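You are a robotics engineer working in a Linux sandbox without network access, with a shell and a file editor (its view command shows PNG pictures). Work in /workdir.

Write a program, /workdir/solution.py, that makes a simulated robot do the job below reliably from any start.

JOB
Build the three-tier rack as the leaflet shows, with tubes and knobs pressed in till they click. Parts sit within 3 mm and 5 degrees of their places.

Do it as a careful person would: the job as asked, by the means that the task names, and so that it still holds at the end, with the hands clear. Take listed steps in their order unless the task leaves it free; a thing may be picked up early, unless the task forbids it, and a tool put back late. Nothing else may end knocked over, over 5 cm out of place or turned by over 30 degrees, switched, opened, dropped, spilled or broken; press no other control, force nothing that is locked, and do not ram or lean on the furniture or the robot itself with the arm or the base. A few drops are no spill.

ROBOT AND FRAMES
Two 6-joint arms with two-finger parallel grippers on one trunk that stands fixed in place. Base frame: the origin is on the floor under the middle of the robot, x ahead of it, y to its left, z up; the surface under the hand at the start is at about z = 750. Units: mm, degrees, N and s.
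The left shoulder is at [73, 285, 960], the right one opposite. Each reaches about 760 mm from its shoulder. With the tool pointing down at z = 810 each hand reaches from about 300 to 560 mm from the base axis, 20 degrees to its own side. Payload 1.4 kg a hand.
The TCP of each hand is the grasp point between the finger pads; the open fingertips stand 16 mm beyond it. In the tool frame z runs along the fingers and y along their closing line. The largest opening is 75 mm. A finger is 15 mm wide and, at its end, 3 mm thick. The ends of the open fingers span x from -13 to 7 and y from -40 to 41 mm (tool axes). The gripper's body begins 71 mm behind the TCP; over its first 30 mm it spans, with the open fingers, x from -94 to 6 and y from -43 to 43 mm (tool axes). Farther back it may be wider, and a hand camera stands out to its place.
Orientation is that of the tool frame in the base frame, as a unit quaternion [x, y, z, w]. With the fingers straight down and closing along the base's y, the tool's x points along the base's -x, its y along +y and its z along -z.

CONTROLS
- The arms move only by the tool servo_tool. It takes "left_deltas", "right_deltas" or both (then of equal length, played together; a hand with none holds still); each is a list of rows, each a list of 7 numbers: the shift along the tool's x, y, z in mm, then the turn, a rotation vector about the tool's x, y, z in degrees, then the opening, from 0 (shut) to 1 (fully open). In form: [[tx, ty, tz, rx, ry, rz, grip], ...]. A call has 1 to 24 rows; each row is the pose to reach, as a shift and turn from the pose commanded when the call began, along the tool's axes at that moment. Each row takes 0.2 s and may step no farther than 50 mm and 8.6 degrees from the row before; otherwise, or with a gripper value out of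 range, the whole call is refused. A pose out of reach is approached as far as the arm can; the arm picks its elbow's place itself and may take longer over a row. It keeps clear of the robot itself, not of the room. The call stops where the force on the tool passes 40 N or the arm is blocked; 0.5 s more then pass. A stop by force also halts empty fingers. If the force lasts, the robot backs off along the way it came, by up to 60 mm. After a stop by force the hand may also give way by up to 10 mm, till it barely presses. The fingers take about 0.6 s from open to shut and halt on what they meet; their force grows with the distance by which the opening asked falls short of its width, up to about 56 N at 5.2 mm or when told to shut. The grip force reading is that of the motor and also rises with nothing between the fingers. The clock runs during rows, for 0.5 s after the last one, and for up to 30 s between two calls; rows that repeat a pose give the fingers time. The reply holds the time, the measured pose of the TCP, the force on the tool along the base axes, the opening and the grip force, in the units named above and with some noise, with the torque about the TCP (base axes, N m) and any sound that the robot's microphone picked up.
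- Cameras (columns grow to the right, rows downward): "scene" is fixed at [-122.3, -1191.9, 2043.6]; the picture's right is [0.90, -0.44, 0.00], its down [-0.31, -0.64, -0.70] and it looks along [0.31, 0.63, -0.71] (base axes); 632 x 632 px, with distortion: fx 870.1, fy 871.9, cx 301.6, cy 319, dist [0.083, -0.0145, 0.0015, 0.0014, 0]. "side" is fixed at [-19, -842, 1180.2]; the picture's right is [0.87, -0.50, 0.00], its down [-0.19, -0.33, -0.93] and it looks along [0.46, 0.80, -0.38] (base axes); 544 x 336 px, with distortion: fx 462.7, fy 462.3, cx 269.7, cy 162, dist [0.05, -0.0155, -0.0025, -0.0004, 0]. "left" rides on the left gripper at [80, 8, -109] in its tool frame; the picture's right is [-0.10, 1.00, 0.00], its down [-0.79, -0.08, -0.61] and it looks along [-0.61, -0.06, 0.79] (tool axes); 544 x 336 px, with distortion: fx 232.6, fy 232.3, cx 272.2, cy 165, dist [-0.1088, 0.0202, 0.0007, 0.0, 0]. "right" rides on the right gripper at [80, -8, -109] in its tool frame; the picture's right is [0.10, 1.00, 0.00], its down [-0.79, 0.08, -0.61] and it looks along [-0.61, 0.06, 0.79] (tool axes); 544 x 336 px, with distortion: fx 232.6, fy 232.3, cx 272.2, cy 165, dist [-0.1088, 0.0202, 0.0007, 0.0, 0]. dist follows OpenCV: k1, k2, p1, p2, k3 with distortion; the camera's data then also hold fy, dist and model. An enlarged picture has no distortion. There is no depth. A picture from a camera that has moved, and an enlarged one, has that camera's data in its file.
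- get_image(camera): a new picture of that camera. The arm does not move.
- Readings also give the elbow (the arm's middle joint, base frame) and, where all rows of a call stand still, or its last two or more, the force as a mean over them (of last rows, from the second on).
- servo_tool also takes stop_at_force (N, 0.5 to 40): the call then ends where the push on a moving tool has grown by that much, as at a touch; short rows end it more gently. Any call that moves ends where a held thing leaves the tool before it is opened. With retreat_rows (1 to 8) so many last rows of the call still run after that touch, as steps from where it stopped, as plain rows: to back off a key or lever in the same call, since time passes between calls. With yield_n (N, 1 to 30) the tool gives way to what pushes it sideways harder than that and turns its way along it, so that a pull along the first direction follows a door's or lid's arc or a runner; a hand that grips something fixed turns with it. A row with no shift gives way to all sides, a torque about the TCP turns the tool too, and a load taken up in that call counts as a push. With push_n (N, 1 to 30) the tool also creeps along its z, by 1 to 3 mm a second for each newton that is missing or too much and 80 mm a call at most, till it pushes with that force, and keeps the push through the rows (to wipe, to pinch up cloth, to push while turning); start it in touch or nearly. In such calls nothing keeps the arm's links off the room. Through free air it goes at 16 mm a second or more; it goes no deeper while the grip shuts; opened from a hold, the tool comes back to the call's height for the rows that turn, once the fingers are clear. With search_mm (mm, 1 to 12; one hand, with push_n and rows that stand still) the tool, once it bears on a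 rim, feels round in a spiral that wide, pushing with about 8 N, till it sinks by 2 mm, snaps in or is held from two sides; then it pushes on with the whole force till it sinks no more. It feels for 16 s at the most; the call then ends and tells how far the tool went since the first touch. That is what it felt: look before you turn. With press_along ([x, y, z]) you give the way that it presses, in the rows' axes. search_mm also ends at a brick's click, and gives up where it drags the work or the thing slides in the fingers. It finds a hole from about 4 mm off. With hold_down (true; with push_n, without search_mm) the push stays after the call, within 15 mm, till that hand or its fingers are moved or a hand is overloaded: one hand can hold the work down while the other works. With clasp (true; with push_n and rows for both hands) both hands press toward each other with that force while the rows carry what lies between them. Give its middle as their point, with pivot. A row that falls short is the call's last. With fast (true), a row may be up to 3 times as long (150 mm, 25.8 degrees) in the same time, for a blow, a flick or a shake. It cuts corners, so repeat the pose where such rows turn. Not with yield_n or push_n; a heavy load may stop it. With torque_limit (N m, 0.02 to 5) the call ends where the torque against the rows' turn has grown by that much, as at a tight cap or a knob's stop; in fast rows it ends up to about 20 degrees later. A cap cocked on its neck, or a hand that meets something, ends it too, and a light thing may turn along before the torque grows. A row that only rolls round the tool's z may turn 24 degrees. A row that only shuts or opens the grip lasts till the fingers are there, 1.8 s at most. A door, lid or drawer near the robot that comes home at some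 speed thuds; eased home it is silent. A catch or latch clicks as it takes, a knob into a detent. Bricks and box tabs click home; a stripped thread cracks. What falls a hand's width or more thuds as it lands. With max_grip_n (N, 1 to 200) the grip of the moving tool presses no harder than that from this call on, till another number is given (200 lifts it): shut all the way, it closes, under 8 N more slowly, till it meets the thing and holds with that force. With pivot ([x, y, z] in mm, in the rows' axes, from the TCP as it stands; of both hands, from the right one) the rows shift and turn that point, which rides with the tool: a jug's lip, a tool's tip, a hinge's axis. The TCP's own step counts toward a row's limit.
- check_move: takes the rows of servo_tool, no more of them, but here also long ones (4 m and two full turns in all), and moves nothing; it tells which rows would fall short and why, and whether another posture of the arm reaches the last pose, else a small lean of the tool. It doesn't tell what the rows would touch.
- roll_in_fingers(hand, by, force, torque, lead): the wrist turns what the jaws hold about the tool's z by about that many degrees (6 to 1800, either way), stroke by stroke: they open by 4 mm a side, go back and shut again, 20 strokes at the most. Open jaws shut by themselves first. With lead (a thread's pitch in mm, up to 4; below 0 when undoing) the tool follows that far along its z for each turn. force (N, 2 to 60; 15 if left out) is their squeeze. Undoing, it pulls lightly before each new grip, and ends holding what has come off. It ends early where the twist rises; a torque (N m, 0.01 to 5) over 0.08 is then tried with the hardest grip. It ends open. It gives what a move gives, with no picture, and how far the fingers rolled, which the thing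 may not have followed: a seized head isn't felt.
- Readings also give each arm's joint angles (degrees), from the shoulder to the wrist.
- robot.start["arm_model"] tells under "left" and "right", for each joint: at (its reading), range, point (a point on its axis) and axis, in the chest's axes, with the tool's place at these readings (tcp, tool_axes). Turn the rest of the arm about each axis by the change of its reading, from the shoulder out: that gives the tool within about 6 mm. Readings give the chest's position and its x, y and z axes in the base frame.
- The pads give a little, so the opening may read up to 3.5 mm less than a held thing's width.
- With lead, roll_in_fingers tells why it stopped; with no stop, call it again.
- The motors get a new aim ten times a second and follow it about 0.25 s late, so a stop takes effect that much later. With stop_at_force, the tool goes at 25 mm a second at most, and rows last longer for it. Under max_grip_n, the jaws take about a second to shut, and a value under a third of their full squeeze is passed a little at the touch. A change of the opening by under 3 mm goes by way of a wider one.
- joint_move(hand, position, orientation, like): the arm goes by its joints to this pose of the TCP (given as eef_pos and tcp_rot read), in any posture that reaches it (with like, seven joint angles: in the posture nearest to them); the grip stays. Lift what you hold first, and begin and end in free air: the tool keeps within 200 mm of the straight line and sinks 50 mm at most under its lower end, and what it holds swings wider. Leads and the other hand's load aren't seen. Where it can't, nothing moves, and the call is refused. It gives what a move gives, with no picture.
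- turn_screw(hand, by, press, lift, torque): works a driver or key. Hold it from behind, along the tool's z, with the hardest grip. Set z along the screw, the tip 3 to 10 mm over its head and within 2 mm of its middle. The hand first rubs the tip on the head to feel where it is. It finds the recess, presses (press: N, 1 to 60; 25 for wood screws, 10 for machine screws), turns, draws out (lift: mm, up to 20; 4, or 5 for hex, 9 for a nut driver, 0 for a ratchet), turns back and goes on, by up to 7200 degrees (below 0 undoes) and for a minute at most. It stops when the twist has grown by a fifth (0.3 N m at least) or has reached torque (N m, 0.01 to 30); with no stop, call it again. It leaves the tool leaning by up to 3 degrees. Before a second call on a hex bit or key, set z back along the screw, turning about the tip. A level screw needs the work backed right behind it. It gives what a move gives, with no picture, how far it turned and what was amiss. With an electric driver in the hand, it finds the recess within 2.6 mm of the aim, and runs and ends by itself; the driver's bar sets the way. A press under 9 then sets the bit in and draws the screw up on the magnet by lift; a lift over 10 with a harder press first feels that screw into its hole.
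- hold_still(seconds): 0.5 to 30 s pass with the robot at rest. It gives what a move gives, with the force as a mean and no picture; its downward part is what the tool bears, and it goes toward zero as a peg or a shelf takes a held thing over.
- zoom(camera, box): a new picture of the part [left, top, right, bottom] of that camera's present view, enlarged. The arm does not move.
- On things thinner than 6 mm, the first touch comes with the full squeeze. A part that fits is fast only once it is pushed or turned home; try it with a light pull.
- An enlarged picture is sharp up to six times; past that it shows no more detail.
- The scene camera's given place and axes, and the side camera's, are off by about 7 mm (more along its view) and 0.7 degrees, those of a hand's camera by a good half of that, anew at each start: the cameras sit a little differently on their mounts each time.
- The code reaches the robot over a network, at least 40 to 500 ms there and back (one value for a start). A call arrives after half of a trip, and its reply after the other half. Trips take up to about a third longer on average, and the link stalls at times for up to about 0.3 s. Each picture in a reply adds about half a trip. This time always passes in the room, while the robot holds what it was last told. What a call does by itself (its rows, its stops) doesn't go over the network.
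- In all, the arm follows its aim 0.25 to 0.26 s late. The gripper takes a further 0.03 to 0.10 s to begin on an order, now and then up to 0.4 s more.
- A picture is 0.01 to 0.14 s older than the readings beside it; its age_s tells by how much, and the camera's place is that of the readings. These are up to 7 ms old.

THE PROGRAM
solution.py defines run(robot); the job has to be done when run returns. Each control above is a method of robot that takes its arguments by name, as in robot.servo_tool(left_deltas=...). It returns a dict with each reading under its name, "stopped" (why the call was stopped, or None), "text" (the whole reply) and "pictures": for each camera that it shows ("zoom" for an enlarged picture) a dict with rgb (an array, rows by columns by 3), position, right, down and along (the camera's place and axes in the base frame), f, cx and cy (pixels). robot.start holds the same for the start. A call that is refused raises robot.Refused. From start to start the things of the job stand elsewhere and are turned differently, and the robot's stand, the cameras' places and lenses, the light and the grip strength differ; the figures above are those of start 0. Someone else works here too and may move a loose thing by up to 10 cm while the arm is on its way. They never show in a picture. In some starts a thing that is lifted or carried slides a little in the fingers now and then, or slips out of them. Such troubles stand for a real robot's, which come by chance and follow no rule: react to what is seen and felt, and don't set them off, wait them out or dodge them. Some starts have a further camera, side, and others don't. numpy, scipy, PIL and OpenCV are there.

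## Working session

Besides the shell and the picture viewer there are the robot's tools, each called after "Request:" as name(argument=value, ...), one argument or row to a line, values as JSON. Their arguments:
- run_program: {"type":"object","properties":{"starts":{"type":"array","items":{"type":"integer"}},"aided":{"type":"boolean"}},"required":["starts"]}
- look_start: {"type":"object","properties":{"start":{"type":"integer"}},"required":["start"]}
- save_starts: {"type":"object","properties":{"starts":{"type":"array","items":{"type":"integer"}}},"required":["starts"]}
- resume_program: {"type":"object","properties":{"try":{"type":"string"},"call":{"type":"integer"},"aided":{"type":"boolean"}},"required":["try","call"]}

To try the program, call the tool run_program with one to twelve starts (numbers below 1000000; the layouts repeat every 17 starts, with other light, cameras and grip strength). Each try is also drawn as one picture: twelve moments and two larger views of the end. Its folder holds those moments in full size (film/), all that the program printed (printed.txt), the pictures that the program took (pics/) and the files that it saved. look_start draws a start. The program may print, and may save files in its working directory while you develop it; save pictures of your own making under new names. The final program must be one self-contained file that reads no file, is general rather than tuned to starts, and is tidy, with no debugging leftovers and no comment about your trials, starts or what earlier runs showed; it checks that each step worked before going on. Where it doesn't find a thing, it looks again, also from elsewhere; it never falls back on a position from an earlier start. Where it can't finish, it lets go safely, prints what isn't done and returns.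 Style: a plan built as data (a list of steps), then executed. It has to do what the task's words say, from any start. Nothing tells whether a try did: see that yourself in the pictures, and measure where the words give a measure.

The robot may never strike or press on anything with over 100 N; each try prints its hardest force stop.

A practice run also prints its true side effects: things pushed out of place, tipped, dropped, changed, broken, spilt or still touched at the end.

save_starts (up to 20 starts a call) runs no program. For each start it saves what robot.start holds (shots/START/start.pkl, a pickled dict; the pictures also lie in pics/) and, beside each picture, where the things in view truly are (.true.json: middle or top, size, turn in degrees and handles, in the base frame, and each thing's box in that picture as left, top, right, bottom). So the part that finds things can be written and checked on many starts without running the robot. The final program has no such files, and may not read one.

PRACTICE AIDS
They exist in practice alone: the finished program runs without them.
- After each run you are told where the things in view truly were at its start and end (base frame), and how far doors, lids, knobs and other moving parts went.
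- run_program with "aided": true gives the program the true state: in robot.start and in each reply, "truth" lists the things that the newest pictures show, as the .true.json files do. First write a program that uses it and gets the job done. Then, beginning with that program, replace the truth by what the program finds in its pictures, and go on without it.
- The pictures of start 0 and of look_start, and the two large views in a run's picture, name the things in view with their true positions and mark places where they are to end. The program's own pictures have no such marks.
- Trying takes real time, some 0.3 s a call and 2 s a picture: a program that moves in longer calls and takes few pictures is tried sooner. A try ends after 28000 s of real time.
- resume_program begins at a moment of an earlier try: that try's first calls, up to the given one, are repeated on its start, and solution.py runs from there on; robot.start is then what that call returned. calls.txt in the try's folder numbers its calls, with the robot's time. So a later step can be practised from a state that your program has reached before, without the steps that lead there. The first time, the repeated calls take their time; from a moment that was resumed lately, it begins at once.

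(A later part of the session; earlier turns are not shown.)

```bash
cd /workdir && cat src/c_tkinds.py src/d_vision.py
```

```text
# ---------------------------------------------------------------- the kinds of part, how to grasp them, and the plan

Colour = namedtuple("Colour", "tint leeway shade")      # log(red / green), log(blue / green); lightness against the table
Grasp = namedtuple("Grasp", "pose width opening cost")  # the tool in the part's frame; the part's width; opening to come with
Step = namedtuple("Step", "leaflet kind tier")

LEANS = (12, 22, 30, 37, 44)
TIER = TRAY_HEIGHT + TUBE_LENGTH
TABLE_COLOUR = Colour((0, 0), (0.13, 0.15), (0.5, 9))


def pinch(point, heading, lean, width, opening, reach=8.0, cost=0.0):
    """A grasp that has this point of the part between the pads, so far beyond the TCP."""
    pose = move(*point) @ pointing(heading, lean) @ move(z=-reach)
    return Grasp(pose, width, opening, cost + ((lean - 22) / 16) ** 2)


def tray_grasps():
    walls = [((73.5 * s, y, -20), 90) for s in (1, -1) for y in (0, 14, -14)]
    walls += [((x, 53.5 * s, -20), 0) for s in (1, -1) for x in (32, -32, 50, -50)]
    return [pinch(point, heading + turn, lean, 3, 24, cost=(math.hypot(*point[:2]) - 60) / 40 + abs(point[1] * heading) / 2500)
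            for point, heading in walls for turn in (0, 180) for lean in LEANS]


def divider_grasps():
    return [pinch((0, 0, 31), heading, lean, 4, 22) for heading in (90, -90) for lean in LEANS]


def tube_grasps():
    return [pinch((0, 0, 54), heading, lean, 14, 34, reach=3) for heading in range(0, 360, 20) for lean in LEANS]


def knob_grasps():
    return [pinch((0, 0, 10), heading, lean, 18, opening, cost=(36 - opening) / 8)
            for heading in range(0, 360, 20) for lean in LEANS for opening in (36, 28)]


def cup_grasps():
    walls = [((-18.75, 0, 31), 90), ((-6, 21.75, 31), 0), ((-6, -21.75, 31), 0)]
    return [pinch(point, heading + turn, lean, 2.5, 20) for point, heading in walls for turn in (0, 180) for lean in LEANS]


class Kind:
    """What is known of one kind of part.

    period: the turn about its z after which it looks the same (0 if round).
    stand: the height of its origin over what it stands on.
    seats: its places in the frame of its tier's tray.
    entry, depth, leeway: the points that enter first, how far they go in, and how far off they may be in x and y.
    """

    def __init__(self, name, shape, colour, count, grasps, period, stand, weight, seats, entry, depth, leeway,
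                 clicks=False, cell=5, shortlist=700, wobble=1.0, aside=0.0):
        self.name, self.shape, self.colour, self.count, self.grasps = name, shape, colour, count, grasps
        self.period, self.stand, self.weight, self.seats = period, stand, weight, seats
        self.entry, self.depth, self.leeway, self.clicks = np.array(entry, float), depth, np.array(leeway), clicks
        self.cell, self.shortlist, self.wobble, self.aside = cell, shortlist, wobble, aside

    def twins(self):
        """The turns about its z that leave it the same."""
        return [rz(angle) for angle in range(0, 360, self.period or 20)]

    def standing(self):
        step = int(np.clip(600 / self.shape.radius, 6, 15))
        return [move(z=self.stand) @ rz(angle) for angle in range(0, self.period or 1, step)]


def tray_kind(name, colour, feet=False):
    return Kind(name, tray_shape(feet), colour, 1, tray_grasps(), 180, TRAY_HEIGHT + FOOT_HEIGHT * feet, 1.0,
                [move(z=TIER)], [(*post, -TRAY_HEIGHT) for post in POSTS], PIN_LENGTH, (1.3, 1.3), cell=7, shortlist=350,
                wobble=2.5)


GREEN = tray_kind("green tray", Colour((-0.28, -0.17), (0.2, 0.16), (0.2, 9)), feet=True)
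PINK = tray_kind("pink tray", Colour((0.52, 0.14), (0.3, 0.16), (0.2, 9)))
CREAM = tray_kind("cream tray", Colour((0.04, -0.2), (0.09, 0.14), (0.4, 9)))
TRAYS = [GREEN, PINK, CREAM]
DIVIDER = Kind("divider", divider_shape(), Colour((0.22, -1.3), (0.2, 0.65), (0.2, 9)), 3, divider_grasps(), 180, 0.0, 0.2,
               [move(z=3 - TRAY_HEIGHT)], [(0, 49, 0), (0, -49, 0)], 31.6, (0.7, 1.8), cell=4)
TUBE = Kind("tube", tube_shape(), Colour((0, 0), (0.14, 0.16), (0.55, 9)), 8, tube_grasps(), 0, STUB_LENGTH + 4, 0.2,
            [move(*post) for post in POSTS], [(0, 0, -STUB_LENGTH)], STUB_LENGTH, (1.0, 1.0), True, 4, 30000)
KNOB = Kind("knob", knob_shape(), Colour((-0.02, 0.05), (0.16, 0.2), (0.1, 0.75)), 4, knob_grasps(), 0, STUB_LENGTH, 0.1,
            [move(*post) for post in POSTS], [(0, 0, -STUB_LENGTH)], STUB_LENGTH, (1.0, 1.0), True, 3, 30000)
CUP = Kind("cup", cup_shape(), Colour((-0.45, 0.38), (0.35, 0.28), (0.05, 9)), 2, cup_grasps(), 360, 0.0, 0.25,
           [rz(angle) @ move(-96.2, 0, -45.3) for angle in (0, 180)], [(26.6, 16, 33.2), (26.6, -16, 33.2)], 12.1, (1.0, 1.5),
           cell=4, shortlist=300, wobble=6.0, aside=24.0)
KINDS = [*TRAYS, CUP, DIVIDER, TUBE, KNOB]

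PLAN = [
    Step(1, GREEN, 0),
    Step(2, DIVIDER, 0), *[Step(2, TUBE, 0)] * 4,
    Step(3, PINK, 0),
    Step(4, DIVIDER, 1), *[Step(4, TUBE, 1)] * 4,
    Step(5, CREAM, 1),
    Step(6, DIVIDER, 2), *[Step(6, KNOB, 2)] * 4,
    *[Step(7, CUP, 2)] * 2,
]   # tier counts the tray that the part goes onto


# ---------------------------------------------------------------- seeing

class Node:
    """A pose relative to a parent (None is the base frame), with its uncertainty.

    drift is the uncertainty added before each look, for what may have happened since the last one.
    """

    def __init__(self, pose, cov, drift=0.0, parent=None):
        self.pose, self.cov, self.drift, self.parent = pose, cov, drift, parent

    def world(self):
        return self.parent.world() @ self.pose if self.parent else self.pose

    def lineage(self):
        return [self] + (self.parent.lineage() if self.parent else [])


def snapshot(nodes):
    return [(node, node.pose, node.cov) for node in nodes]


def restore(states):
    for node, pose, cov in states:
        node.pose, node.cov = pose, cov


def sigmoid(x):
    return 0.5 + 0.5 * np.tanh(x / 2)


class Lens:
    def __init__(self, picture):
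        self.size = np.array(picture["rgb"].shape[1::-1])
        self.focal = np.array([picture["f"], picture.get("fy", picture["f"])], np.float32)
        self.centre = np.array([picture["cx"], picture["cy"]], np.float32)
        self.distortion = picture.get("dist")

    def pixels(self, points):
        """Where points given in the camera's frame appear."""
        xy = points[..., :2] / np.maximum(points[..., 2:], 1)
        if self.distortion is not None:
            k1, k2, p1, p2 = (float(k) for k in self.distortion[:4])
            x, y = xy[..., 0], xy[..., 1]
            r2 = np.minimum(x * x + y * y, 3)
            gain = 1 + r2 * (k1 + k2 * r2) + 2 * (p1 * y + p2 * x)
            xy = np.stack([x * gain + p2 * r2, y * gain + p1 * r2], -1)
        return xy * self.focal + self.centre

    def covers(self, pixels, border=3):
        return ((pixels > border) & (pixels < self.size - 1 - border)).all(-1)


class View:
    """A picture with the hand that took it, the camera's place on that hand and the grippers in sight."""

    def __init__(self, picture, hand, mount, grippers=(), cast=None):
        self.lens, self.hand, self.mount, self.grippers = Lens(picture), hand, mount, list(grippers)
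        self.image = cv2.GaussianBlur(picture["rgb"].astype(np.float32), (0, 0), 0.7)
        self.light = self.image.mean(2)
        self.ambient = cv2.GaussianBlur(self.light, (0, 0), 6) + 20
        logs = np.log(self.image + 6)
        tint = logs[..., ::2] - logs[..., 1:2]
        self.cast = self.commonest_tint(tint) if cast is None else cast
        self.tint = tint - self.cast
        grey = self.light[(norm(self.tint) < 0.1) & (self.light > 0.3 * np.percentile(self.light, 98))]
        self.grey = np.percentile(grey if len(grey) > 500 else self.light, 65)
        self.contours = None

    def commonest_tint(self, tint):
        """The colour cast: most of the bright and pale pixels belong to the grey table."""
        pale = tint[::3, ::3][self.light[::3, ::3] > np.median(self.light)]
        counts, a, b = np.histogram2d(*pale.T, bins=40, range=[(-0.3, 0.3)] * 2)
        i, j = np.unravel_index(cv2.GaussianBlur(counts, (0, 0), 2).argmax(), counts.shape)
        return np.array([a[i:i + 2].mean(), b[j:j + 2].mean()], np.float32)

    def pose(self):
        return self.hand.pose @ self.mount

    def project(self, points):
        return self.lens.pixels(apply(inv(self.pose()), points))

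    def likeness(self, colour):
        """For each pixel, from 0 to 1, how much it looks like this colour."""
        match = sigmoid(6 * (1 - norm((self.tint - np.float32(colour.tint)) / np.float32(colour.leeway))))
        shade = self.light / self.grey
        return match * sigmoid((shade - colour.shade[0]) / 0.05) * sigmoid((colour.shade[1] - shade) / 0.05)

    def slopes(self, pixels, normals, reach):
        """Edge contrast along each normal, in whole pixels from -reach to reach."""
        steps = np.arange(-reach - 0.5, reach + 1, dtype=np.float32)[None, :, None]
        line = (pixels[:, None] + steps * normals[:, None]).astype(np.float32)
        across = (normals[:, None, ::-1] * [1.2, -1.2]).astype(np.float32)
        colours = sum(sample(self.image, line + k * across) for k in (-1, 0, 1)) / 3
        change = np.diff(colours, axis=1)
        shade = change.mean(2)
        tint = change - shade[..., None]
        return np.sqrt(shade ** 2 + 3 * (tint ** 2).sum(2)) / sample(self.ambient, line[:, 1:])

    def contour_maps(self):
        """For eight directions, how near each pixel is to an edge with that normal."""
        if self.contours is None:
            dx, dy = (cv2.Sobel(self.image, -1, *order) / (8 * self.ambient[..., None]) for order in ((1, 0), (0, 1)))
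            slopes = []
            for k in range(8):
                change = dx * math.cos(k * math.pi / 8) + dy * math.sin(k * math.pi / 8)
                shade = change.mean(2)
                slopes.append(np.sqrt(shade ** 2 + 3 * ((change - shade[..., None]) ** 2).sum(2)))
            knee = max(0.025, 3 * float(np.median(slopes[0])))
            clean = [np.maximum(slopes[k] - 1.3 * slopes[k - 4], 0) for k in range(8)]
            self.contours = np.array([cv2.GaussianBlur(cv2.dilate(s / (s + knee), np.ones((3, 3))), (0, 0), 1)
                                      for s in clean])
        return self.contours

    def clear_of(self, solids):
        """1 for the pixels that show none of these solids, else 0."""
        mask = np.ones(self.light.shape, np.uint8)
        for solid, pose in solids:
            corners = apply(inv(self.pose()) @ pose, solid.corners)
            outline = np.linspace(corners[:, None], corners[None], 5).reshape(-1, 3)
            outline = outline[outline[:, 2] > 0.45 * norm(outline)]
            if len(outline) > 2:
                cv2.fillConvexPoly(mask, cv2.convexHull(self.lens.pixels(outline).astype(np.int32)), 0)
        return cv2.erode(mask, np.ones((5, 5))).astype(np.float32)


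def sample(image, pixels):
    return cv2.remap(image, pixels[..., 0], pixels[..., 1], cv2.INTER_LINEAR, borderMode=cv2.BORDER_REPLICATE)


def hidden(points, eye, solids, slack=0.35):
    """Which points have one of the solids between them and the eye."""
    result = np.zeros(len(points), bool)
    rays = eye - points
    for solid, pose in solids:
        towards = apply(pose, solid.middle) - points
        share = np.clip((towards * rays).sum(1) / (rays * rays).sum(1), 0, 1)
        near = np.flatnonzero((norm(towards - share[:, None] * rays) < solid.radius + 1) & ~result)
        if len(near):
            planes = solid.planes @ inv(pose)
            height = points[near] @ planes[:, :3].T + planes[:, 3] + slack
            rate = rays[near] @ planes[:, :3].T + 1e-9
            cut = -height / rate
            result[near] = np.where(rate > 0, cut, 1).min(1) > np.where(rate < 0, cut, 0).max(1)
    return result


def solids_of(parts):
    return [(solid, pose) for part in parts for pose in [part.world()] for solid in part.shape.solids]


class Trace:
    """The edges of one part in one view: where they should be, and the contrast around them."""

    def __init__(self, view, part, others):
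        self.view, self.part = view, part
        pose, eye = part.world(), view.pose()[:3, 3]
        points, tangents = part.shape.edges(apply(inv(pose), eye))
        world = apply(pose, points)
        keep = np.flatnonzero((world[:, 2] > part.sunk_to) & ~hidden(world, eye, solids_of([part])))
        self.whole = len(keep)
        keep = keep[view.lens.covers(view.project(world[keep]))]
        keep = keep[~hidden(world[keep], eye, others)]
        keep = keep[~hidden(world[keep], eye, view.grippers, -1.0)]
        self.points, self.tangents = points[keep], tangents[keep]

    def linearise(self, nodes):
        """Find the pixels, the normals and how far the edges move along them as each node is nudged."""
        view, pose = self.view, self.part.world()
        world = apply(pose, self.points)
        self.pixels = view.project(world)
        motion = np.stack([view.project(world + 0.1 * axis) - self.pixels for axis in np.eye(3)], 1) / 0.1
        run = np.einsum("ni,nij->nj", self.tangents @ pose[:3, :3].T, motion)
        self.normals = run[:, ::-1] * [-1, 1] / (norm(run)[:, None] + 1e-9)
        pull = np.einsum("nij,nj->ni", motion, self.normals)
        self.scale = float(np.median(norm(pull)))
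        self.rows = np.zeros((len(world), 6 * len(nodes)))
        for node, sign in [(node, 1) for node in self.part.lineage()] + [(view.hand, -1)]:
            axes = node.parent.world()[:3, :3] if node.parent else np.eye(3)
            turn = np.cross(world - node.world()[:3, 3], pull) * RAD
            at = 6 * nodes.index(node)
            self.rows[:, at:at + 6] += sign * np.hstack([pull @ axes, turn @ axes])

    def measure(self, reach):
        self.reach = reach
        slope = self.view.slopes(self.pixels, self.normals, reach)
        knee = max(0.012, 2.5 * float(np.percentile(slope, 35)))
        before, here, after = slope[:, :-2], slope[:, 1:-1], slope[:, 2:]
        peak = (here >= before) & (here > after)
        self.strength = np.where(peak, here ** 2 / (here ** 2 + knee ** 2), 0)
        self.pull = np.where(peak, self.strength * here ** 0.25, 0)
        self.places = np.arange(1 - reach, reach) + 0.5 * (before - after) / np.where(peak, before - 2 * here + after, -1e9)

    def match(self, expected, window):
        """The most likely edge near the expected place of each point: (place, strength)."""
        best = (self.pull * np.exp(-0.5 * ((self.places - expected[:, None]) / window) ** 2)).argmax(1)
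        rows = np.arange(len(best))
        return self.places[rows, best], self.strength[rows, best]

    def window(self, mm):
        return max(mm * self.scale, 0.6 + 0.5 * mm)

    def agreement(self, expected):
        """The share of the outline that lies on edges running its way, with all directions counting alike."""
        window = self.window(0.6)
        places, strength = self.match(expected, window / 2)
        pixels = self.pixels + self.normals * expected[:, None]
        across = self.view.slopes(pixels, self.normals, 2).max(1)
        along = self.view.slopes(pixels, self.normals[:, ::-1] * [1, -1], 1).mean(1)
        found = (np.abs(places - expected) < window) & (strength > 0.4) & (across > 2.5 * along)
        direction = np.rint(np.arctan2(*self.normals.T) * 4 / math.pi).astype(int) % 4
        weights = 1 / (np.bincount(direction)[direction] + 8)
        return float(weights @ found / weights.sum())


def best_shift(traces, sigma, rank):
    """The shift of the whole outline that puts most of it on edges (or the runner-up, by rank)."""
    reach = traces[0].reach
    every = max(1, sum(len(t.points) for t in traces) // 160)
    normals = np.vstack([t.normals[::every] for t in traces]).astype(np.float32)
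    blur = max(1.0, 0.7 * traces[0].scale)
    strength = cv2.GaussianBlur(np.vstack([t.strength[::every] for t in traces]), (int(3 * blur) * 2 + 1, 1), blur)
    steps = np.arange(2 - reach, reach - 1, max(1.0, 0.5 * blur), dtype=np.float32)
    shifts = np.stack(np.meshgrid(steps, steps), -1).reshape(-1, 2)
    shifts = shifts[norm(shifts) < reach - 2]
    columns = np.rint(shifts @ normals.T).astype(int) + reach - 1
    score = strength[np.arange(len(normals)), columns].mean(1) * (1 - 0.03 * (norm(shifts) / sigma) ** 2)
    for _ in range(rank):
        score[norm(shifts - shifts[score.argmax()]) < 4 * blur] = -np.inf
    return shifts[score.argmax()]


class Fit:
    """Moves parts, what carries them and the cameras' hands till the outlines lie on the pictures' edges."""
    PASSES = ((3.0, 2.2), (2.2, 1.5, 1.0), (1.0, 0.7, 0.5))

    def __init__(self, views, parts, scenery=(), rank=0):
        self.views, self.parts, self.scenery = views, parts, [*parts, *(p for p in scenery if p not in parts)]
        self.nodes = list(dict.fromkeys([n for p in parts for n in p.lineage()] + [v.hand for v in views]))
        self.before = snapshot(self.nodes)
        self.prior = np.zeros((6 * len(self.nodes),) * 2)
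        for i, node in enumerate(self.nodes):
            self.prior[6 * i:6 * i + 6, 6 * i:6 * i + 6] = node.cov + node.drift
        self.information = np.linalg.inv(self.prior)
        self.posterior = self.prior
        self.trace()
        self.search(rank)
        for windows in self.PASSES:
            for _ in range(4):
                if self.refine(windows) < 0.3 * windows[-1]:
                    break
        self.shares = {trace: trace.agreement(trace.rows @ self.step) for trace in self.traces}
        for i, node in enumerate(self.nodes):
            node.cov = self.posterior[6 * i:6 * i + 6, 6 * i:6 * i + 6]

    def trace(self):
        traces = [Trace(view, part, solids_of(p for p in self.scenery if p is not part))
                  for view in self.views for part in self.parts]
        self.traces = [trace for trace in traces if len(trace.points) >= 8]
        for trace in self.traces:
            trace.linearise(self.nodes)

    def moved(self):
        return np.concatenate([offset(node.pose, pose) for node, pose, _ in self.before])

    def solve(self, findings, moved):
        """One least-squares step for findings given as (trace, places, weights)."""
        hessian, gradient = self.information.copy(), -self.information @ moved
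        for trace, places, weights in findings:
            weighted = trace.rows.T * (weights * min(1, 50 / len(places)) / max(0.5, 0.35 * trace.scale) ** 2)
            hessian += weighted @ trace.rows
            gradient += weighted @ places
        self.posterior = np.linalg.inv(hessian)
        return self.posterior @ gradient

    def take(self, step):
        for node, change in zip(self.nodes, step.reshape(-1, 6)):
            node.pose = nudge(node.pose, change)

    def search(self, rank):
        """Slide each rigid group of outlines over its picture, as far as its uncertainty allows."""
        groups, findings = {}, []
        for trace in self.traces:
            groups.setdefault((trace.view, trace.part.lineage()[-1]), []).append(trace)
        for traces in groups.values():
            sigma = max(np.percentile(np.sqrt(((t.rows @ self.prior) * t.rows).sum(1)), 80) for t in traces)
            for trace in traces:
                trace.measure(int(np.clip(3 * sigma, 4, 80)) + 2)
            shift = best_shift(traces, sigma, rank)
            findings += [(t, t.normals @ shift, np.full(len(t.points), 0.03)) for t in traces]
        self.take(self.solve(findings, self.moved()))

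    def refine(self, windows):
        """Draw the outlines to the edges within ever narrower windows. Gives how far they moved."""
        self.trace()
        moved = self.moved()
        step = np.zeros(len(moved))
        for trace in self.traces:
            trace.measure(int(2.5 * trace.window(windows[0])) + 3)
        for mm in np.repeat(windows, 2):
            findings = []
            for trace in self.traces:
                expected, window = trace.rows @ step, trace.window(mm)
                places, strength = trace.match(expected, window)
                findings.append((trace, places, strength / (1 + ((places - expected) / window) ** 2 / 2) ** 2))
            step = self.solve(findings, moved)
        self.take(step)
        self.step = step
        return max([np.abs(trace.rows @ step).mean() / trace.scale for trace in self.traces], default=0.0)

    def quality(self, *parts):
        """How well the outlines of these parts agree with the pictures, from 0 to 1."""
        traces = [trace for trace in self.traces if trace.part in parts]
        return sum(self.shares[t] * len(t.points) for t in traces) / (4 + sum(len(t.points) for t in traces))

    def shown(self, part):
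        """The share of a part's outline that the best of the pictures shows."""
        return max([len(t.points) / t.whole for t in self.traces if t.part is part], default=0.0)

    def surprise(self):
        """By how many standard deviations the node that moved most did so."""
        moved = self.moved()
        return math.sqrt((moved * (self.information @ moved)).reshape(-1, 6).sum(1).max())


def colour_share(view, part):
    """How much of the part's area in the picture has the part's colour."""
    points = apply(part.world(), part.shape.inside)
    pixels = view.project(points)
    seen = view.lens.covers(pixels) & (points[:, 2] > part.sunk_to) & ~hidden(points, view.pose()[:3, 3], view.grippers, -1)
    if seen.sum() < 4:
        return 0.0
    return float(sample(view.likeness(part.kind.colour), pixels[seen][None].astype(np.float32)).mean())


def sightings(view, kind, postures, places, count):
    """The best matches (score, pose) for a kind of part, tried in each posture at each place (x, y, z)."""
    shape, camera = kind.shape, view.pose()
    clear = view.clear_of(view.grippers)
    colour, contours = view.likeness(kind.colour) * clear, view.contour_maps()
    to_camera = camera[:3, :3].astype(np.float32)

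    def spots(places, points):
        local = ((places - camera[:3, 3]) @ to_camera).astype(np.float32)[:, None] + (points @ to_camera).astype(np.float32)
        pixels = view.lens.pixels(local)
        x, y = np.clip(np.rint(pixels), 0, view.lens.size - 1).astype(int).transpose(2, 0, 1)
        return y, x, clear[y, x] * view.lens.covers(pixels)

    def colour_score(places, posture):
        y, x, seen = spots(places, apply(posture, shape.inside))
        return (colour[y, x] * seen).sum(1) / np.maximum(seen.sum(1), 0.7 * len(shape.inside))

    places = places[spots(places, apply(postures[0], shape.middle)[None])[2][:, 0] > 0]
    likely = np.max([colour_score(places, p) for p in postures[::max(1, len(postures) // 3)]], 0)
    order = np.argsort(-likely)[:kind.shortlist]
    places = places[order[likely[order] > 0.25]]
    scores = np.zeros((len(places), len(postures)))
    tiles = np.unique(places[:, :2] // 120, axis=0, return_inverse=True)[1]
    for tile, (k, posture) in itertools.product(np.unique(tiles), enumerate(postures)):
        here = places[tiles == tile]
        pose = move(*here.mean(0)) @ posture
        points, tangents = shape.edges(apply(inv(pose), camera[:3, 3]))
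        points, tangents = (a[::max(1, len(a) // 200)] for a in (points, tangents))
        keep = ~hidden(apply(pose, points), camera[:3, 3], [(solid, pose) for solid in shape.solids])
        points, tangents = points[keep], tangents[keep]
        run = view.project(apply(pose, points + tangents)) - view.project(apply(pose, points))
        bins = np.rint(np.arctan2(run[:, 0], -run[:, 1]) * 8 / math.pi).astype(int) % 8
        y, x, seen = spots(here, apply(posture, points))
        edges = (contours[bins, y, x] * seen).sum(1) / np.maximum(seen.sum(1), 0.7 * len(points))
        scores[tiles == tile, k] = edges * np.sqrt(colour_score(here, posture))
    found = []
    while len(found) < count and len(places) and scores.max() > 0.1:
        i, k = np.unravel_index(scores.argmax(), scores.shape)
        found.append((scores[i, k], move(*places[i]) @ postures[k]))
        close = norm(places - places[i]) < max(16, 0.3 * shape.radius)
        alike = [angle_between(p[:3, 0], postures[k][:3, 0]) < 25 for p in postures]
        scores[np.ix_(close, alike)] = 0
    return found
```

```bash
cd /workdir && cat src/e_arm.py src/f_room.py
```

```text
# ---------------------------------------------------------------- moving an arm

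FULL_OPENING = 75.0
STIFFNESS = np.array([80, 80, 80, 10, 10, 10.0])          # N m / rad
FRICTION_LAG = np.array([0.27, 0.7, 0.4, 0.5, 0.43, 0.33])  # degrees by which a moving joint trails its command
RUN_UP = np.array([1.0, 1.5, 1.2, 1.4, 1.4, 1.4])
JOINT_DOUBT = spread(0.2, 0.1, 0.1, 0.15, 0.15, 0.15)
BIAS_DOUBT = np.array([0.9, 0.6, 0.7, 2.2, 2.2, 2.2])
FOOTING_DOUBT = np.array([3.5, 3.0, 2.0, 0.4, 0.6, 0.01])


def camera_pose(picture):
    left, _, right = np.linalg.svd(np.array([picture["right"], picture["down"], picture["along"]]).T)
    return make_pose(left @ right, picture["position"])


class Slipped(Trouble):
    """The hand no longer holds its part."""


class Arm:
    """One arm. Joint angles and poses are the true ones; bias is what the readings lack."""

    def __init__(self, robot, name):
        self.robot, self.name, self.side = robot, name, 1 if name == "left" else -1
        self.bias, self.calibrated = np.zeros(6), False
        self.footing = np.eye(4)                # how the arm's base is off
        self.correction = np.eye(4)             # that, and what the last look found amiss in this posture
        self.way, self.trim = np.ones(6), np.zeros(6)
        self.hand, self.held, self.heard = Node(np.eye(4), None), None, False
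        self.grip, self.cast = FULL_OPENING, None
        picture = robot.start["pictures"].get(name) or robot.get_image(camera=name)["pictures"][name]
        self.lens = Lens(picture)
        self.read(robot.start)
        self.nominal_mount = self.mount = inv(self.hand.pose) @ camera_pose(picture)
        self.aim, self.command = self.q, None

    # ---- readings

    def read(self, reply):
        """Take the joint angles from a reply; its pose of the tool makes them finer."""
        angles = np.delete(np.array(reply[self.name + "_joint angles"], float), 2)
        pose = make_pose(Rotation.from_quat(reply[self.name + "_tcp_rot"]).as_matrix(), reply[self.name + "_eef_pos"])
        rates = jacobian(self.side, angles)
        weighted = rates.T / np.array([0.1, 0.1, 0.1, 0.05, 0.05, 0.05]) ** 2
        error = offset(pose, forward(self.side, angles))
        self.opening = float(reply[self.name + "_opening"])
        self.note(angles + np.linalg.solve(weighted @ rates + np.eye(6) / 0.035 ** 2, weighted @ error))

    def note(self, reading):
        self.reading, self.q = reading, reading + self.bias
        rates = jacobian(self.side, self.q)
        doubt = JOINT_DOUBT if self.calibrated else spread(*BIAS_DOUBT)
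        self.hand.pose = self.pose_at(self.q)
        self.hand.cov = rates @ doubt @ rates.T + spread(1.2, 1.2, 1.2, 0.2, 0.2, 0.2)

    def pose_at(self, q):
        return self.correction @ forward(self.side, q)

    def reach(self, pose):
        return inverse(self.side, inv(self.correction) @ pose)

    def joints(self, pose):
        q = self.reach(pose)
        if q is None or joint_room(q - self.bias) < 0:
            raise Trouble(f"the {self.name} hand cannot reach that far")
        return q

    def trust_look(self):
        self.correction = self.hand.pose @ inv(forward(self.side, self.q))

    def forget_look(self):
        self.correction, self.trim = self.footing, np.zeros(6)
        self.note(self.reading)

    def solids(self):
        return [(solid, self.hand.pose @ pose) for solid, pose in gripper_solids(self.opening)]

    def photograph(self, points=None):
        """A picture of the whole view, or enlarged on these points."""
        if points is None:
            picture = self.robot.get_image(camera=self.name)["pictures"][self.name]
        else:
            size = self.lens.size
            pixels = np.clip(self.lens.pixels(apply(inv(self.hand.pose @ self.mount), points)), 0, size)
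            half = size / 2 * np.clip((np.ptp(pixels, axis=0) / size).max(), 1 / 5.5, 0.9)
            middle = np.clip((pixels.min(0) + pixels.max(0)) / 2, half, size - half)
            frame = [int(round(v)) for v in (*(middle - half), *(middle + half))]
            picture = self.robot.zoom(camera=self.name, box=frame)["pictures"]["zoom"]
        reading = inverse(self.side, camera_pose(picture) @ inv(self.nominal_mount))
        self.note(self.reading if reading is None else reading)
        return picture

    # ---- commands

    def take_command(self):
        """Give the arm an absolute command where it stands, so that the next rows start from a known pose."""
        self.command, self.aim = self.reading, self.q
        pose = forward(self.side, self.command)
        self.read(self.robot.joint_move(hand=self.name, position=pose[:3, 3].tolist(),
                                        orientation=Rotation.from_matrix(pose[:3, :3]).as_quat().tolist(),
                                        like=np.insert(self.command, 2, 0).tolist()))

    def give(self, q, force, point):
        """How far the joints give when the tool exerts this force at this point."""
        wrench = np.r_[force, np.cross(point - self.pose_at(q)[:3, 3], force) * RAD]
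        return jacobian(self.side, q).T @ wrench / (1000 * STIFFNESS * RAD ** 2)

    def command_for(self, q):
        command = q - self.bias + FRICTION_LAG * self.way + self.trim
        if self.held:
            middle = apply(self.pose_at(q) @ self.held.pose, self.held.shape.middle)
            command += self.give(q, self.held.kind.weight * UP, middle)
        return command

    def send(self, commands):
        """Play joint commands, one a row, as calls of servo_tool."""
        if self.command is None:
            self.take_command()
        commands = list(commands)
        while commands:
            base, rows, last = inv(forward(self.side, self.command)), [], self.command
            while commands and len(rows) < 24:
                row = offset(base @ forward(self.side, commands[0]), np.eye(4))
                step = row - (rows[-1] if rows else 0)
                if norm(row[3:]) > 120:
                    break
                if norm(step[:3]) > 48 or norm(step[3:]) > 8.2:
                    commands.insert(0, (last + commands[0]) / 2)
                else:
                    rows.append(row)
                    last = commands.pop(0)
            if not rows:
                commands.insert(0, (last + commands[0]) / 2)
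                continue
            grip = min(1.0, self.grip / FULL_OPENING)
            reply = self.robot.servo_tool(**{self.name + "_deltas": [[*row.tolist(), grip] for row in rows]})
            self.command = last
            self.read(reply)
            self.heard |= "snap" in str(reply.get("heard"))
            if reply["stopped"]:
                self.command, self.aim = None, self.q
                raise (Slipped if self.held and "left the" in reply["stopped"] else Trouble)(reply["stopped"])

    def follow(self, path, pace=40.0, hold=0):
        """Go through joint postures at about pace mm a row, easing in and out, and ahead of the joints' friction."""
        path = np.array([self.aim, *path])
        lengths = [max(norm(d[:3]) / pace, norm(d[3:]) / min(7, pace / 2), 1e-6)
                   for a, b in zip(path, path[1:]) for d in [jacobian(self.side, (a + b) / 2) @ (b - a)]]
        marks = np.r_[0, np.cumsum(lengths)]
        count = math.ceil(marks[-1]) + (2 if marks[-1] > 1.5 else 0)
        speeds = np.minimum(np.minimum(np.arange(1, count + 1) / 2, np.arange(count, 0, -1) / 3), 1)
        commands, turned_at = [], path[0].copy()
        for mark in np.cumsum(speeds) / speeds.sum() * marks[-1]:
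            q = np.array([np.interp(mark, marks, column) for column in path.T])
            turned_at = np.where((q - turned_at) * self.way > 0, q, turned_at)
            self.way = np.where((q - turned_at) * self.way < -0.12, -self.way, self.way)
            commands.append(self.command_for(q))
        self.send(commands + commands[-1:] * hold)
        self.aim = path[-1]

    def line(self, start, end):
        change = offset(end, start)
        count = math.ceil(norm(change[:3]) / 15 + 1e-6)
        return [self.joints(nudge(start, change * k / count)) for k in range(1, count + 1)]

    def slide(self, *poses, pace=12.0):
        """Go to each pose in a straight line."""
        poses = [self.pose_at(self.aim), *poses]
        self.follow([q for a, b in zip(poses, poses[1:]) for q in self.line(a, b)], pace)

    def miss(self):
        """From where the tool is to where it was sent."""
        return offset(self.pose_at(self.aim), self.hand.pose)

    def settle(self, tolerance):
        """Work off what friction and sag have left."""
        for _ in range(3):
            if norm(self.miss()[:3]) < tolerance:
                return
            error = self.aim - self.q
            off = np.abs(error) > 0.1
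            same = np.sign(error) == self.way
            self.trim += np.where(off & same, error, np.where(off, 0.3 * error, 0))
            self.way = np.where(off, np.sign(error), self.way)
            self.send([self.command_for(self.aim)] * 2)

    def run_up(self, pose, rise=12.0):
        """Come to a pose from above, each joint always from the same side, which makes friction repeat."""
        q = self.joints(pose)
        back = self.joints(move(z=rise) @ pose) - q
        back[[0, 4, 5]] = -1e-3
        start = q + np.sign(back) * np.maximum(np.abs(back), RUN_UP * min(1, rise / 12))
        self.follow([self.joints(move(z=rise / 2) @ self.pose_at(self.aim)), start, start], 14)
        self.follow([q], 5)
        self.trim += 0.7 * np.clip(self.aim - self.q, -1.5, 1.5)

    def push(self, force, point):
        """Press at a point where the tool stands, winding up each joint by just what it will give."""
        command = self.reading + self.give(self.q, force, point)
        self.send(np.linspace(self.command, command, 5)[[1, 2, 3, 4, 4]])

    def relax(self):
        """Stay where the tool is and take the force off."""
        self.aim = self.q
        if self.command is None:
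            self.take_command()
        self.send(np.linspace(self.command, self.reading, 4)[1:])

    def set_grip(self, opening):
        self.grip = opening
        if self.command is None:
            self.take_command()
        self.send([self.command] * 2)


# ---------------------------------------------------------------- keeping clear of things

HAND_SPHERES = np.array([(-44, 0, -125, 50), (-44, 0, -80, 68), (-20, 0, -40, 50), (0, 0, 0, 28), (45, 0, -135, 25),
                         (92, 0, -124, 30)], float)
TUCKED = [(240, 1000, 25), (330, 1060, 32), (330, 1130, 45), (420, 1110, 45)]   # out from the arm's base, height, lean
ROOMY = 18.0


def posture(side, inward, out, height, lean):
    """Joint angles with the tool in the arm's own plane, which is turned inward by so many degrees."""
    heading = -side * inward
    return inverse(side, move(*(arm_base(side)[:2] + out * rz(heading)[:2, 0]), height) @ pointing(heading, lean))


def arm_spheres(side, q):
    """Spheres (x, y, z, radius) round the links, and round the hand."""
    frames = chain(side, q)
    shoulder, elbow, wrist, roll = (frame[:3, 3] for frame in frames[1:5])
    centres = np.vstack([np.linspace(shoulder, elbow, 4), np.linspace(elbow, wrist, 5)[1:], roll])
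    return (np.c_[centres, [55] * 7 + [60, 68]],
            np.c_[apply(frames[-1], HAND_SPHERES[:, :3]), HAND_SPHERES[:, 3]])


def sphere_gap(some, others):
    return (norm(some[:, None, :3] - others[None, :, :3]) - some[:, None, 3] - others[None, :, 3]).min()


def solid_gap(solid, points):
    """A lower bound of the distance from each point to the solid."""
    return (points @ solid.planes[:, :3].T + solid.planes[:, 3]).max(1)


class Room:
    """Obstacles as a cloud of points over a floor, and the spheres of an arm that stands by."""

    def __init__(self, cloud, floor, bystander=None, leaflet=690.0):
        self.cloud, self.floor, self.bystander, self.leaflet = cloud, floor, bystander, leaflet

    def bounds_gap(self, points):
        """Distance to the floor, to the leaflet that leans back behind the work, and to the robot's own stand."""
        x, z = points[:, 0], points[:, 2]
        return min((z - self.floor).min(), 0.9 * (self.leaflet + 0.5 * (z - TABLE) - x).min(), np.maximum(x - 115, z - 1010).min())

    def clearance(self, arm, q, opening, load=None):
        """The least distance of the hand from anything; load is (shape, pose in the tool frame)."""
        tool = arm.pose_at(q)
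        pieces = gripper_solids(opening)
        corners = apply(tool, np.vstack([apply(pose, solid.corners) for solid, pose in pieces]))
        gaps = [40.0, self.bounds_gap(corners)]
        links, hand = arm_spheres(arm.side, q)
        if load:
            pieces.append((load[0].bounds, load[1]))
            gaps.append(self.bounds_gap(apply(tool @ load[1], load[0].corners)))
        if self.bystander is not None:
            gaps.append(sphere_gap(np.vstack([links, hand]), self.bystander) - 10)
            if load:
                centres = apply(inv(tool @ load[1]), self.bystander[:, :3])
                gaps.append((solid_gap(load[0].bounds, centres) - self.bystander[:, 3]).min() - 10)
        local = apply(inv(tool), self.cloud)
        local = local[(local * local).sum(1) < 270 ** 2]
        for solid, pose in pieces:
            rays = local - apply(pose, solid.middle)
            near = local[(rays * rays).sum(1) < (solid.radius + 30) ** 2]
            if len(near):
                gaps.append(solid_gap(solid, apply(inv(pose), near)).min())
        tall = self.cloud[self.cloud[:, 2] > links[5:, 2].min() - 100][::3]
        if len(tall):
            gaps.append(sphere_gap(links[5:], np.c_[tall, np.zeros(len(tall))]))
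        return min(gaps)

    def route(self, arm, goal, opening, load):
        """The shortest clear way to a posture by a few raised or drawn-in ones, or None."""
        def span(a, b):
            change = jacobian(arm.side, (a + b) / 2) @ (b - a)
            return norm(change[:3]) + 2.5 * norm(change[3:])

        ends = [arm.aim, goal]
        tight = [self.clearance(arm, q, opening, load) for q in ends]

        def clear(q):
            need = min([ROOMY] + [gap - 2 + 0.15 * span(q, end) for gap, end in zip(tight, ends)])
            return self.clearance(arm, q, opening, load) >= need

        stops = []
        for q in ends:
            stops += [inverse(arm.side, move(z=rise) @ forward(arm.side, q)) for rise in (35, 80, 130)]
            stops += [np.r_[q[0], posture(arm.side, 0, *tuck)[1:4], wrist] for tuck in TUCKED for wrist in (q[4:], (90, 0))]
        stops = ends + [q for q in stops if joint_room(q) > 2 and clear(q)]
        cost = np.array([[span(a, b) + 25 for b in stops] for a in stops])
        checked = set()
        while True:
            ways = {0: (0.0, [0])}
            for _, (i, j) in itertools.product(range(4), np.argwhere(np.isfinite(cost))):
                if i in ways and ways[i][0] + cost[i, j] < ways.get(j, (np.inf,))[0]:
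                    ways[j] = (ways[i][0] + cost[i, j], ways[i][1] + [j])
            if 1 not in ways:
                return None
            way = ways[1][1]
            for i, j in set(zip(way, way[1:])) - checked:
                if all(clear(q) for q in np.linspace(stops[i], stops[j], int(cost[i, j] / 18) + 2)[1:-1]):
                    checked.add((i, j))
                else:
                    cost[i, j] = cost[j, i] = np.inf
            if set(zip(way, way[1:])) <= checked:
                return [stops[i] for i in way[1:]]


def strain(q):
    """How awkward a posture is; infinite where it can't be taken."""
    room = joint_room(q)
    if room < 5:
        return math.inf
    return ((q[4] - 90) / 40) ** 2 + (q[5] / 75) ** 2 + (max(0, 16 - room) / 9) ** 2
```

```bash
cd /workdir && cat src/g_bench.py
```

```text
# ---------------------------------------------------------------- the bench: what stands where, and looking for it

LOOSE_DRIFT = spread(2, 2, 1, 0.3, 0.3, 1.2)
RACK_DRIFT = spread(1.5, 1.5, 0.4, 0.15, 0.15, 0.8)
HELD_DRIFT = spread(1.5, 0.3, 1.5, 0.5, 1.2, 0.5)
SEATED_DOUBT = spread(0.4, 0.4, 0.4, 0.3, 0.3, 0.3)
SURVEY = [(8, 260, 985, -4), (52, 240, 985, -4), (36, 420, 985, 9), (-4, 420, 985, 12), (-36, 340, 985, 2),
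          (-35, 180, 985, -8)]   # inward, out, height, lean
PARKED = (-15, 240, 1000, 25)
BENCH, MAP_CELL = ((160, 730), (-560, 720)), 5
GOOD_FIT, SURE_FIT = 0.45, 0.55
WIDER_SEARCHES = [(1, 1, 0), (11, 0, 0), (11, 0, 7), (11, 0, -7), (11, 1, 0), (11, 0, 15), (11, 0, -15), (11, 2, 0),
                  (11, 0, 25), (11, 0, -25)]   # added drift, rank of the match to start from, turn


class Part(Node):
    """A part that is loose, held by a hand, or seated on a tray."""

    def __init__(self, kind, pose):
        self.kind, self.shape, self.failed_grasps = kind, kind.shape, []
        self.set_loose(pose)

    def set_loose(self, pose):
        self.pose, self.parent, self.seat = pose, None, None
        self.cov, self.drift = spread(7, 7, 5, self.kind.wobble, self.kind.wobble, 5), LOOSE_DRIFT

    def set_held(self, hand, pose):
        """In the fingers it can slide and turn about the grasp point."""
        lever = np.eye(6)
        lever[:3, 3:] = np.cross(np.eye(3), pose[:3, 3]).T * RAD
        self.pose, self.parent, self.seat = pose, hand, None
        self.drift = lever @ HELD_DRIFT @ lever.T
        self.cov = 3 * self.drift

    def set_seated(self, goal):
        self.pose, self.parent, self.seat = goal.pose, goal.tray, goal
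        self.cov, self.drift = SEATED_DOUBT, 0.0

    def swivel(self, angle):
        """Turn it about the fingers' closing line if it is held, or else about the vertical."""
        self.pose = ry(angle) @ self.pose if self.parent else nudge(self.pose, [0, 0, 0, 0, 0, angle])

    def upright(self):
        return self.world()[2, 2] > 0.9

    def middle(self):
        return apply(self.world(), self.shape.middle)

    def corners(self, margin=0.0):
        corners = self.shape.bounds.corners
        return apply(self.world(), corners + margin * np.sign(corners - self.shape.middle))

    def bottom(self):
        return apply(self.world(), self.shape.corners)[:, 2].min()

    @property
    def sunk_to(self):
        """A tube that stands loose has its stub hidden in the block."""
        return self.pose[2, 3] - 1 if self.kind is TUBE and self.parent is None and self.upright() else -math.inf


def grid(xs, ys, cell, heights):
    return np.array(np.meshgrid(np.arange(*xs, cell), np.arange(*ys, cell), heights), float).reshape(3, -1).T


class Bench:
    def __init__(self, robot):
        self.arms = [Arm(robot, "left"), Arm(robot, "right")]
        self.parts, self.fixtures, self.space = [], np.zeros((0, 3)), None
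        self.floor = TABLE + 115    # nothing is known below this till the bench has been surveyed

    def other(self, arm):
        return self.arms[arm is self.arms[0]]

    def room(self, without=(), bystander=None, floor=None):
        clouds = [apply(p.world(), p.shape.cloud) for p in self.parts if p not in without]
        spheres = bystander and np.vstack(arm_spheres(bystander.side, bystander.q))
        return Room(np.vstack([self.fixtures, *clouds]), self.floor if floor is None else floor, spheres)

    # ---- getting about

    def travel(self, arm, goal):
        """Go to a posture by a clear way; the other arm is sent aside if it is in the way."""
        arm.forget_look()
        load = arm.held and (arm.held.shape, arm.held.pose)
        opening = arm.opening if arm.held else max(arm.opening, arm.grip)
        for last_try in (False, True):
            room = self.room([arm.held], self.other(arm))
            in_the_way = Room(room.cloud[:0], 0, room.bystander).clearance(arm, goal, opening, load) < 10
            way = None if in_the_way and not last_try else room.route(arm, goal, opening, load)
            if way:
                return arm.follow(way, 30 if arm.held else 42)
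            if last_try or norm(goal - posture(arm.side, *PARKED)) < 1:
                raise Trouble(f"there is no clear way for the {arm.name} hand")
            self.park(self.other(arm))

    def park(self, arm):
        goal = posture(arm.side, *PARKED)
        if np.abs(goal - arm.aim).max() > 1:
            self.travel(arm, goal)

    # ---- looking

    def view(self, arm, points=None):
        picture = arm.photograph(points)
        grippers = arm.solids()[:5] + self.other(arm).solids()
        view = View(picture, arm.hand, arm.mount, grippers, None if points is None else arm.cast)
        if points is None and arm.cast is None:
            arm.cast = view.cast
        return view

    def fit(self, views, *groups, helpers=()):
        """Fit groups of parts to the views, and say whether each group is recognised.

        Unless they are plainly where they were expected, the best of several wider searches counts.
        """
        parts = [*itertools.chain(*groups), *helpers]
        movers = list(dict.fromkeys(part.lineage()[-1] if part.seat else part for part in parts))
        first = Fit(views, parts, self.parts)
        best = (min(first.quality(*group) for group in groups), snapshot(first.nodes))
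        if best[0] > SURE_FIT and first.surprise() < 4:
            return True
        for widen, rank, turn in WIDER_SEARCHES:
            restore(first.before)
            for mover in movers:
                mover.cov = mover.cov + widen * mover.drift
            movers[0].swivel(turn)
            fit = Fit(views, parts, self.parts, rank)
            quality = min(fit.quality(*group) for group in groups)
            if quality > best[0] + 0.02:
                best = (quality, snapshot(fit.nodes))
            elif best[0] > SURE_FIT and quality > best[0] - 0.02:
                break
        restore(best[1] if best[0] > GOOD_FIT else first.before)
        return best[0] > GOOD_FIT

    def discover(self, arm, view, kind, postures, places, count):
        """New parts of a kind in a whole view, each confirmed in an enlarged picture."""
        def convincing(view, part, quality):
            fit = Fit([view], [part], self.parts + found)
            return (fit.quality(part) > quality and fit.shown(part) > 0.55 and colour_share(view, part) > 0.5
                    and self.plausible(part, found))

        found = []
        for _, pose in sightings(view, kind, postures, places, 2 * count + 6):
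            part, hand = Part(kind, pose), (arm.hand.pose, arm.hand.cov)
            if (len(found) < count and self.plausible(part, found) and convincing(view, part, 0.25)
                    and convincing(self.view(arm, part.corners(14)), part, GOOD_FIT + 0.1 * (kind.period == 0))):
                found.append(part)
            arm.hand.pose, arm.hand.cov = hand
        return found

    def plausible(self, part, others):
        """Whether a part can be there: on the bench, and not in the place of another."""
        grounded = -9 < part.bottom() - TABLE < 30 or not all(arm.calibrated for arm in self.arms)
        return grounded and not any(norm(p.middle() - part.middle()) < min(0.9 * p.shape.radius, part.shape.radius, 30)
                                    for p in self.parts + others)

    def missing(self, kind):
        return kind.count - sum(part.kind is kind for part in self.parts)

    def scan(self, arm, kinds, around=None):
        """Take one whole picture and note the parts in it that are still missing."""
        view = self.view(arm)
        centre, reach = (view.pose()[:2, 3], 400) if around is None else (around[:2], 140)
        for kind in kinds:
            if self.missing(kind):
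                places = grid(*BENCH, kind.cell, TABLE + 4)
                places = places[norm(places[:, :2] - centre) < reach]
                self.parts += self.discover(arm, view, kind, kind.standing(), places, self.missing(kind))
        view.hand, view.contours = Node(arm.hand.pose, arm.hand.cov), None
        return view

    def tour(self, arms, turn=0):
        """Take each arm through the survey postures, turned by so many degrees; yields the arm at each."""
        for arm in arms:
            for inward, *rest in SURVEY:
                self.travel(arm, posture(arm.side, inward + turn, *rest))
                yield arm
            self.park(arm)

    def search(self, kinds, turns=(0, -14, 14)):
        """Look about till nothing of these kinds is missing."""
        for turn in turns:
            stops = self.tour(self.arms, turn)
            while any(self.missing(kind) for kind in kinds) and (arm := next(stops, None)):
                self.scan(arm, kinds)

    def locate(self, arm, part):
        """Measure a loose part from where the hand is. If it has gone, look for it round about."""
        if self.fit([self.view(arm, part.corners(16))], [part]):
            return part
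        self.parts.remove(part)
        before = list(self.parts)
        self.scan(arm, [part.kind], part.middle())
        found = [p for p in self.parts if p not in before]
        if not found:
            raise Trouble(f"the {part.kind.name} is not where it was")
        return found[0]

    # ---- calibration

    def calibrate(self):
        """Find each camera's place from its own fingers, and the joints' bias from views of the green tray."""
        for arm in self.arms:
            self.find_mount(arm, self.view(arm))
        self.park(self.arms[1])
        for _ in range(3):
            try:
                return self.find_bias()
            except Trouble as trouble:
                print("Calibrating again:", trouble)
                self.parts = []
        raise Trouble("the arms could not be calibrated")

    def find_mount(self, arm, view):
        fingers = Node(np.eye(4), spread(4, 4, 4, 0.3, 0.3, 0.3), parent=Node(np.eye(4), np.eye(6) * 1e-6))
        fingers.shape, fingers.sunk_to = fingers_shape(arm.opening), -math.inf
        view.hand, view.mount, view.grippers = fingers.parent, arm.nominal_mount, []
        if Fit([view], [fingers]).quality(fingers) > 0.6:
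            arm.mount = inv(fingers.pose) @ arm.nominal_mount

    def varied_postures(self, arm, target, count):
        """Postures as unlike each other as may be, from which the camera sees the target clear of the fingers."""
        heading, sight = bearing(target - arm_base(arm.side)), (arm.mount @ rx(19))[:3, 2]
        choices = []
        for turn, lean, roll, distance in itertools.product((0, -25, 25, -50, 50), (15, 0, 30), (0, -20, 20), (300, 350)):
            axes = pointing(heading + turn, lean) @ rx(roll)
            tool = move(*(target - apply(axes, arm.mount[:3, 3] + distance * sight))) @ axes
            q = inverse(arm.side, tool)
            if strain(q) < 3 and self.room().clearance(arm, q, FULL_OPENING) > ROOMY:
                choices.append(q)
        chosen = choices[:1]
        while len(chosen) < min(count, len(choices)):
            chosen.append(max(choices, key=lambda q: min(norm(q - other) for other in chosen)))
        return chosen[:1] + sorted(chosen[1:], key=lambda q: q[5])

    def find_bias(self):
        self.scan(self.arms[0], [GREEN])
        self.search([GREEN])
        if self.missing(GREEN):
            raise Trouble("the green tray is nowhere to be seen")
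        sights = []
        for arm in self.arms:
            for number, q in enumerate(self.varied_postures(arm, self.parts[0].middle(), 6)):
                self.travel(arm, q)
                if number == 0:
                    self.find_mount(arm, self.view(arm, apply(arm.hand.pose, box((7,), (-55, 55), (-35, 25)))))
                self.parts[0].cov = spread(4, 4, 4, 2, 2, 2)
                tray = self.locate(arm, self.parts[0])
                sights.append((arm, arm.reading, inv(arm.hand.pose) @ tray.pose))
                worst = self.solve_bias(sights, tray)
                if worst > 7:
                    raise Trouble("the views of the green tray disagree")
            self.park(arm)
        if min(sum(a is arm for a, _, _ in sights) for arm in self.arms) < 3:
            raise Trouble("too few views of the green tray")

    def solve_bias(self, sights, tray):
        """Set biases and footings so that all sights agree on one tray, level on the table. Gives the worst misfit."""
        posts, doubt = [(*post, 0) for post in POSTS], np.r_[np.tile(np.r_[BIAS_DOUBT, FOOTING_DOUBT], 2), [100] * 6]

        def unpack(x):
            return {arm: (own[:6], nudge(base, own[6:]) @ inv(base)) for arm, own in zip(self.arms, x[:24].reshape(2, 12))
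                    for base in [move(*arm_base(arm.side))]}

        def misfits(x):
            pose, errors, result = nudge(tray.pose, x[24:]), unpack(x), []
            for arm, reading, seen in sights:
                world = errors[arm][1] @ forward(arm.side, reading + errors[arm][0]) @ seen
                twin = pose if world[:3, 0] @ pose[:3, 0] > 0 else pose @ rz(180)
                shift, turn = np.split(offset(world, twin), 2)
                result.append(np.r_[shift, 4 * turn])
            return np.array(result), apply(pose, posts)[:, 2] - TABLE - GREEN.stand

        def residuals(scaled):
            scatter, heights = misfits(scaled * doubt)
            return np.r_[scatter.ravel(), np.arctan(heights / 2) * 8, scaled]

        x = least_squares(residuals, np.zeros(30), x_scale="jac", ftol=1e-4).x * doubt
        scatter = misfits(x)[0]
        tray.pose = nudge(tray.pose, x[24:])
        for arm, (bias, footing) in unpack(x).items():
            arm.aim, arm.bias, arm.footing = arm.aim + bias - arm.bias, bias, footing
            arm.calibrated = sum(a is arm for a, _, _ in sights) >= 4
            arm.forget_look()
        return norm(scatter).max()

    # ---- the survey

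    def survey(self):
        """Find all parts, what they stand in, and the bare table."""
        views = [self.scan(arm, KINDS) for arm in self.tour(self.arms[::-1])]
        self.search(KINDS, turns=(-14,))
        self.floor = TABLE + 55
        self.note_stands()
        self.map_table(views)

    def note_stands(self):
        """The tubes stand in a block and each divider in a holder."""
        stands = {TUBE: ((-82, 25), (-28, 29), 0), DIVIDER: ((-20, 21), (-9, 10), 11)}
        tops = [grid(*stands[part.kind][:2], 6, stands[part.kind][2]) + part.pose[:3, 3]
                for part in self.parts if part.kind in stands]
        tops = np.vstack([self.fixtures, *tops])
        self.fixtures = tops[np.unique(np.round(tops[:, :2] / 6), axis=0, return_index=True)[1]]

    def map_table(self, views):
        """For each point of the table, the distance to the nearest one that is not bare or just under a loose part."""
        points = grid(*BENCH, MAP_CELL, TABLE)
        votes = np.zeros(len(points))
        for view in views:
            pixels = view.project(points)
            clear = view.clear_of([(part.shape.bounds, part.world()) for part in self.parts] + view.grippers)
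            verdict = sample(clear * (2 * view.likeness(TABLE_COLOUR) - 1), pixels[None].astype(np.float32))[0]
            votes += verdict * view.lens.covers(pixels) * (norm(points[:, :2] - view.pose()[:2, 3]) < 400)
        for part in self.parts:
            if part.bottom() < TABLE + 5 and part.kind in (GREEN, CUP, KNOB):
                votes += 0.3 * (solid_gap(part.shape.bounds, apply(inv(part.world()), points)) < 45)
        bare = cv2.medianBlur((votes > 0.2).astype(np.uint8).reshape(-1, len(range(*BENCH[0], MAP_CELL))), 5)
        self.space = MAP_CELL * cv2.distanceTransform(np.pad(bare, 1), cv2.DIST_L2, 5)[1:-1, 1:-1]

    def bare_around(self, points):
        """How far the bare table extends round each of these points."""
        cells = np.rint((points[..., :2] - [BENCH[0][0], BENCH[1][0]]) / MAP_CELL).astype(int)
        columns, rows = np.moveaxis(np.clip(cells, 0, np.array(self.space.shape[::-1]) - 1), -1, 0)
        return self.space[rows, columns]
```

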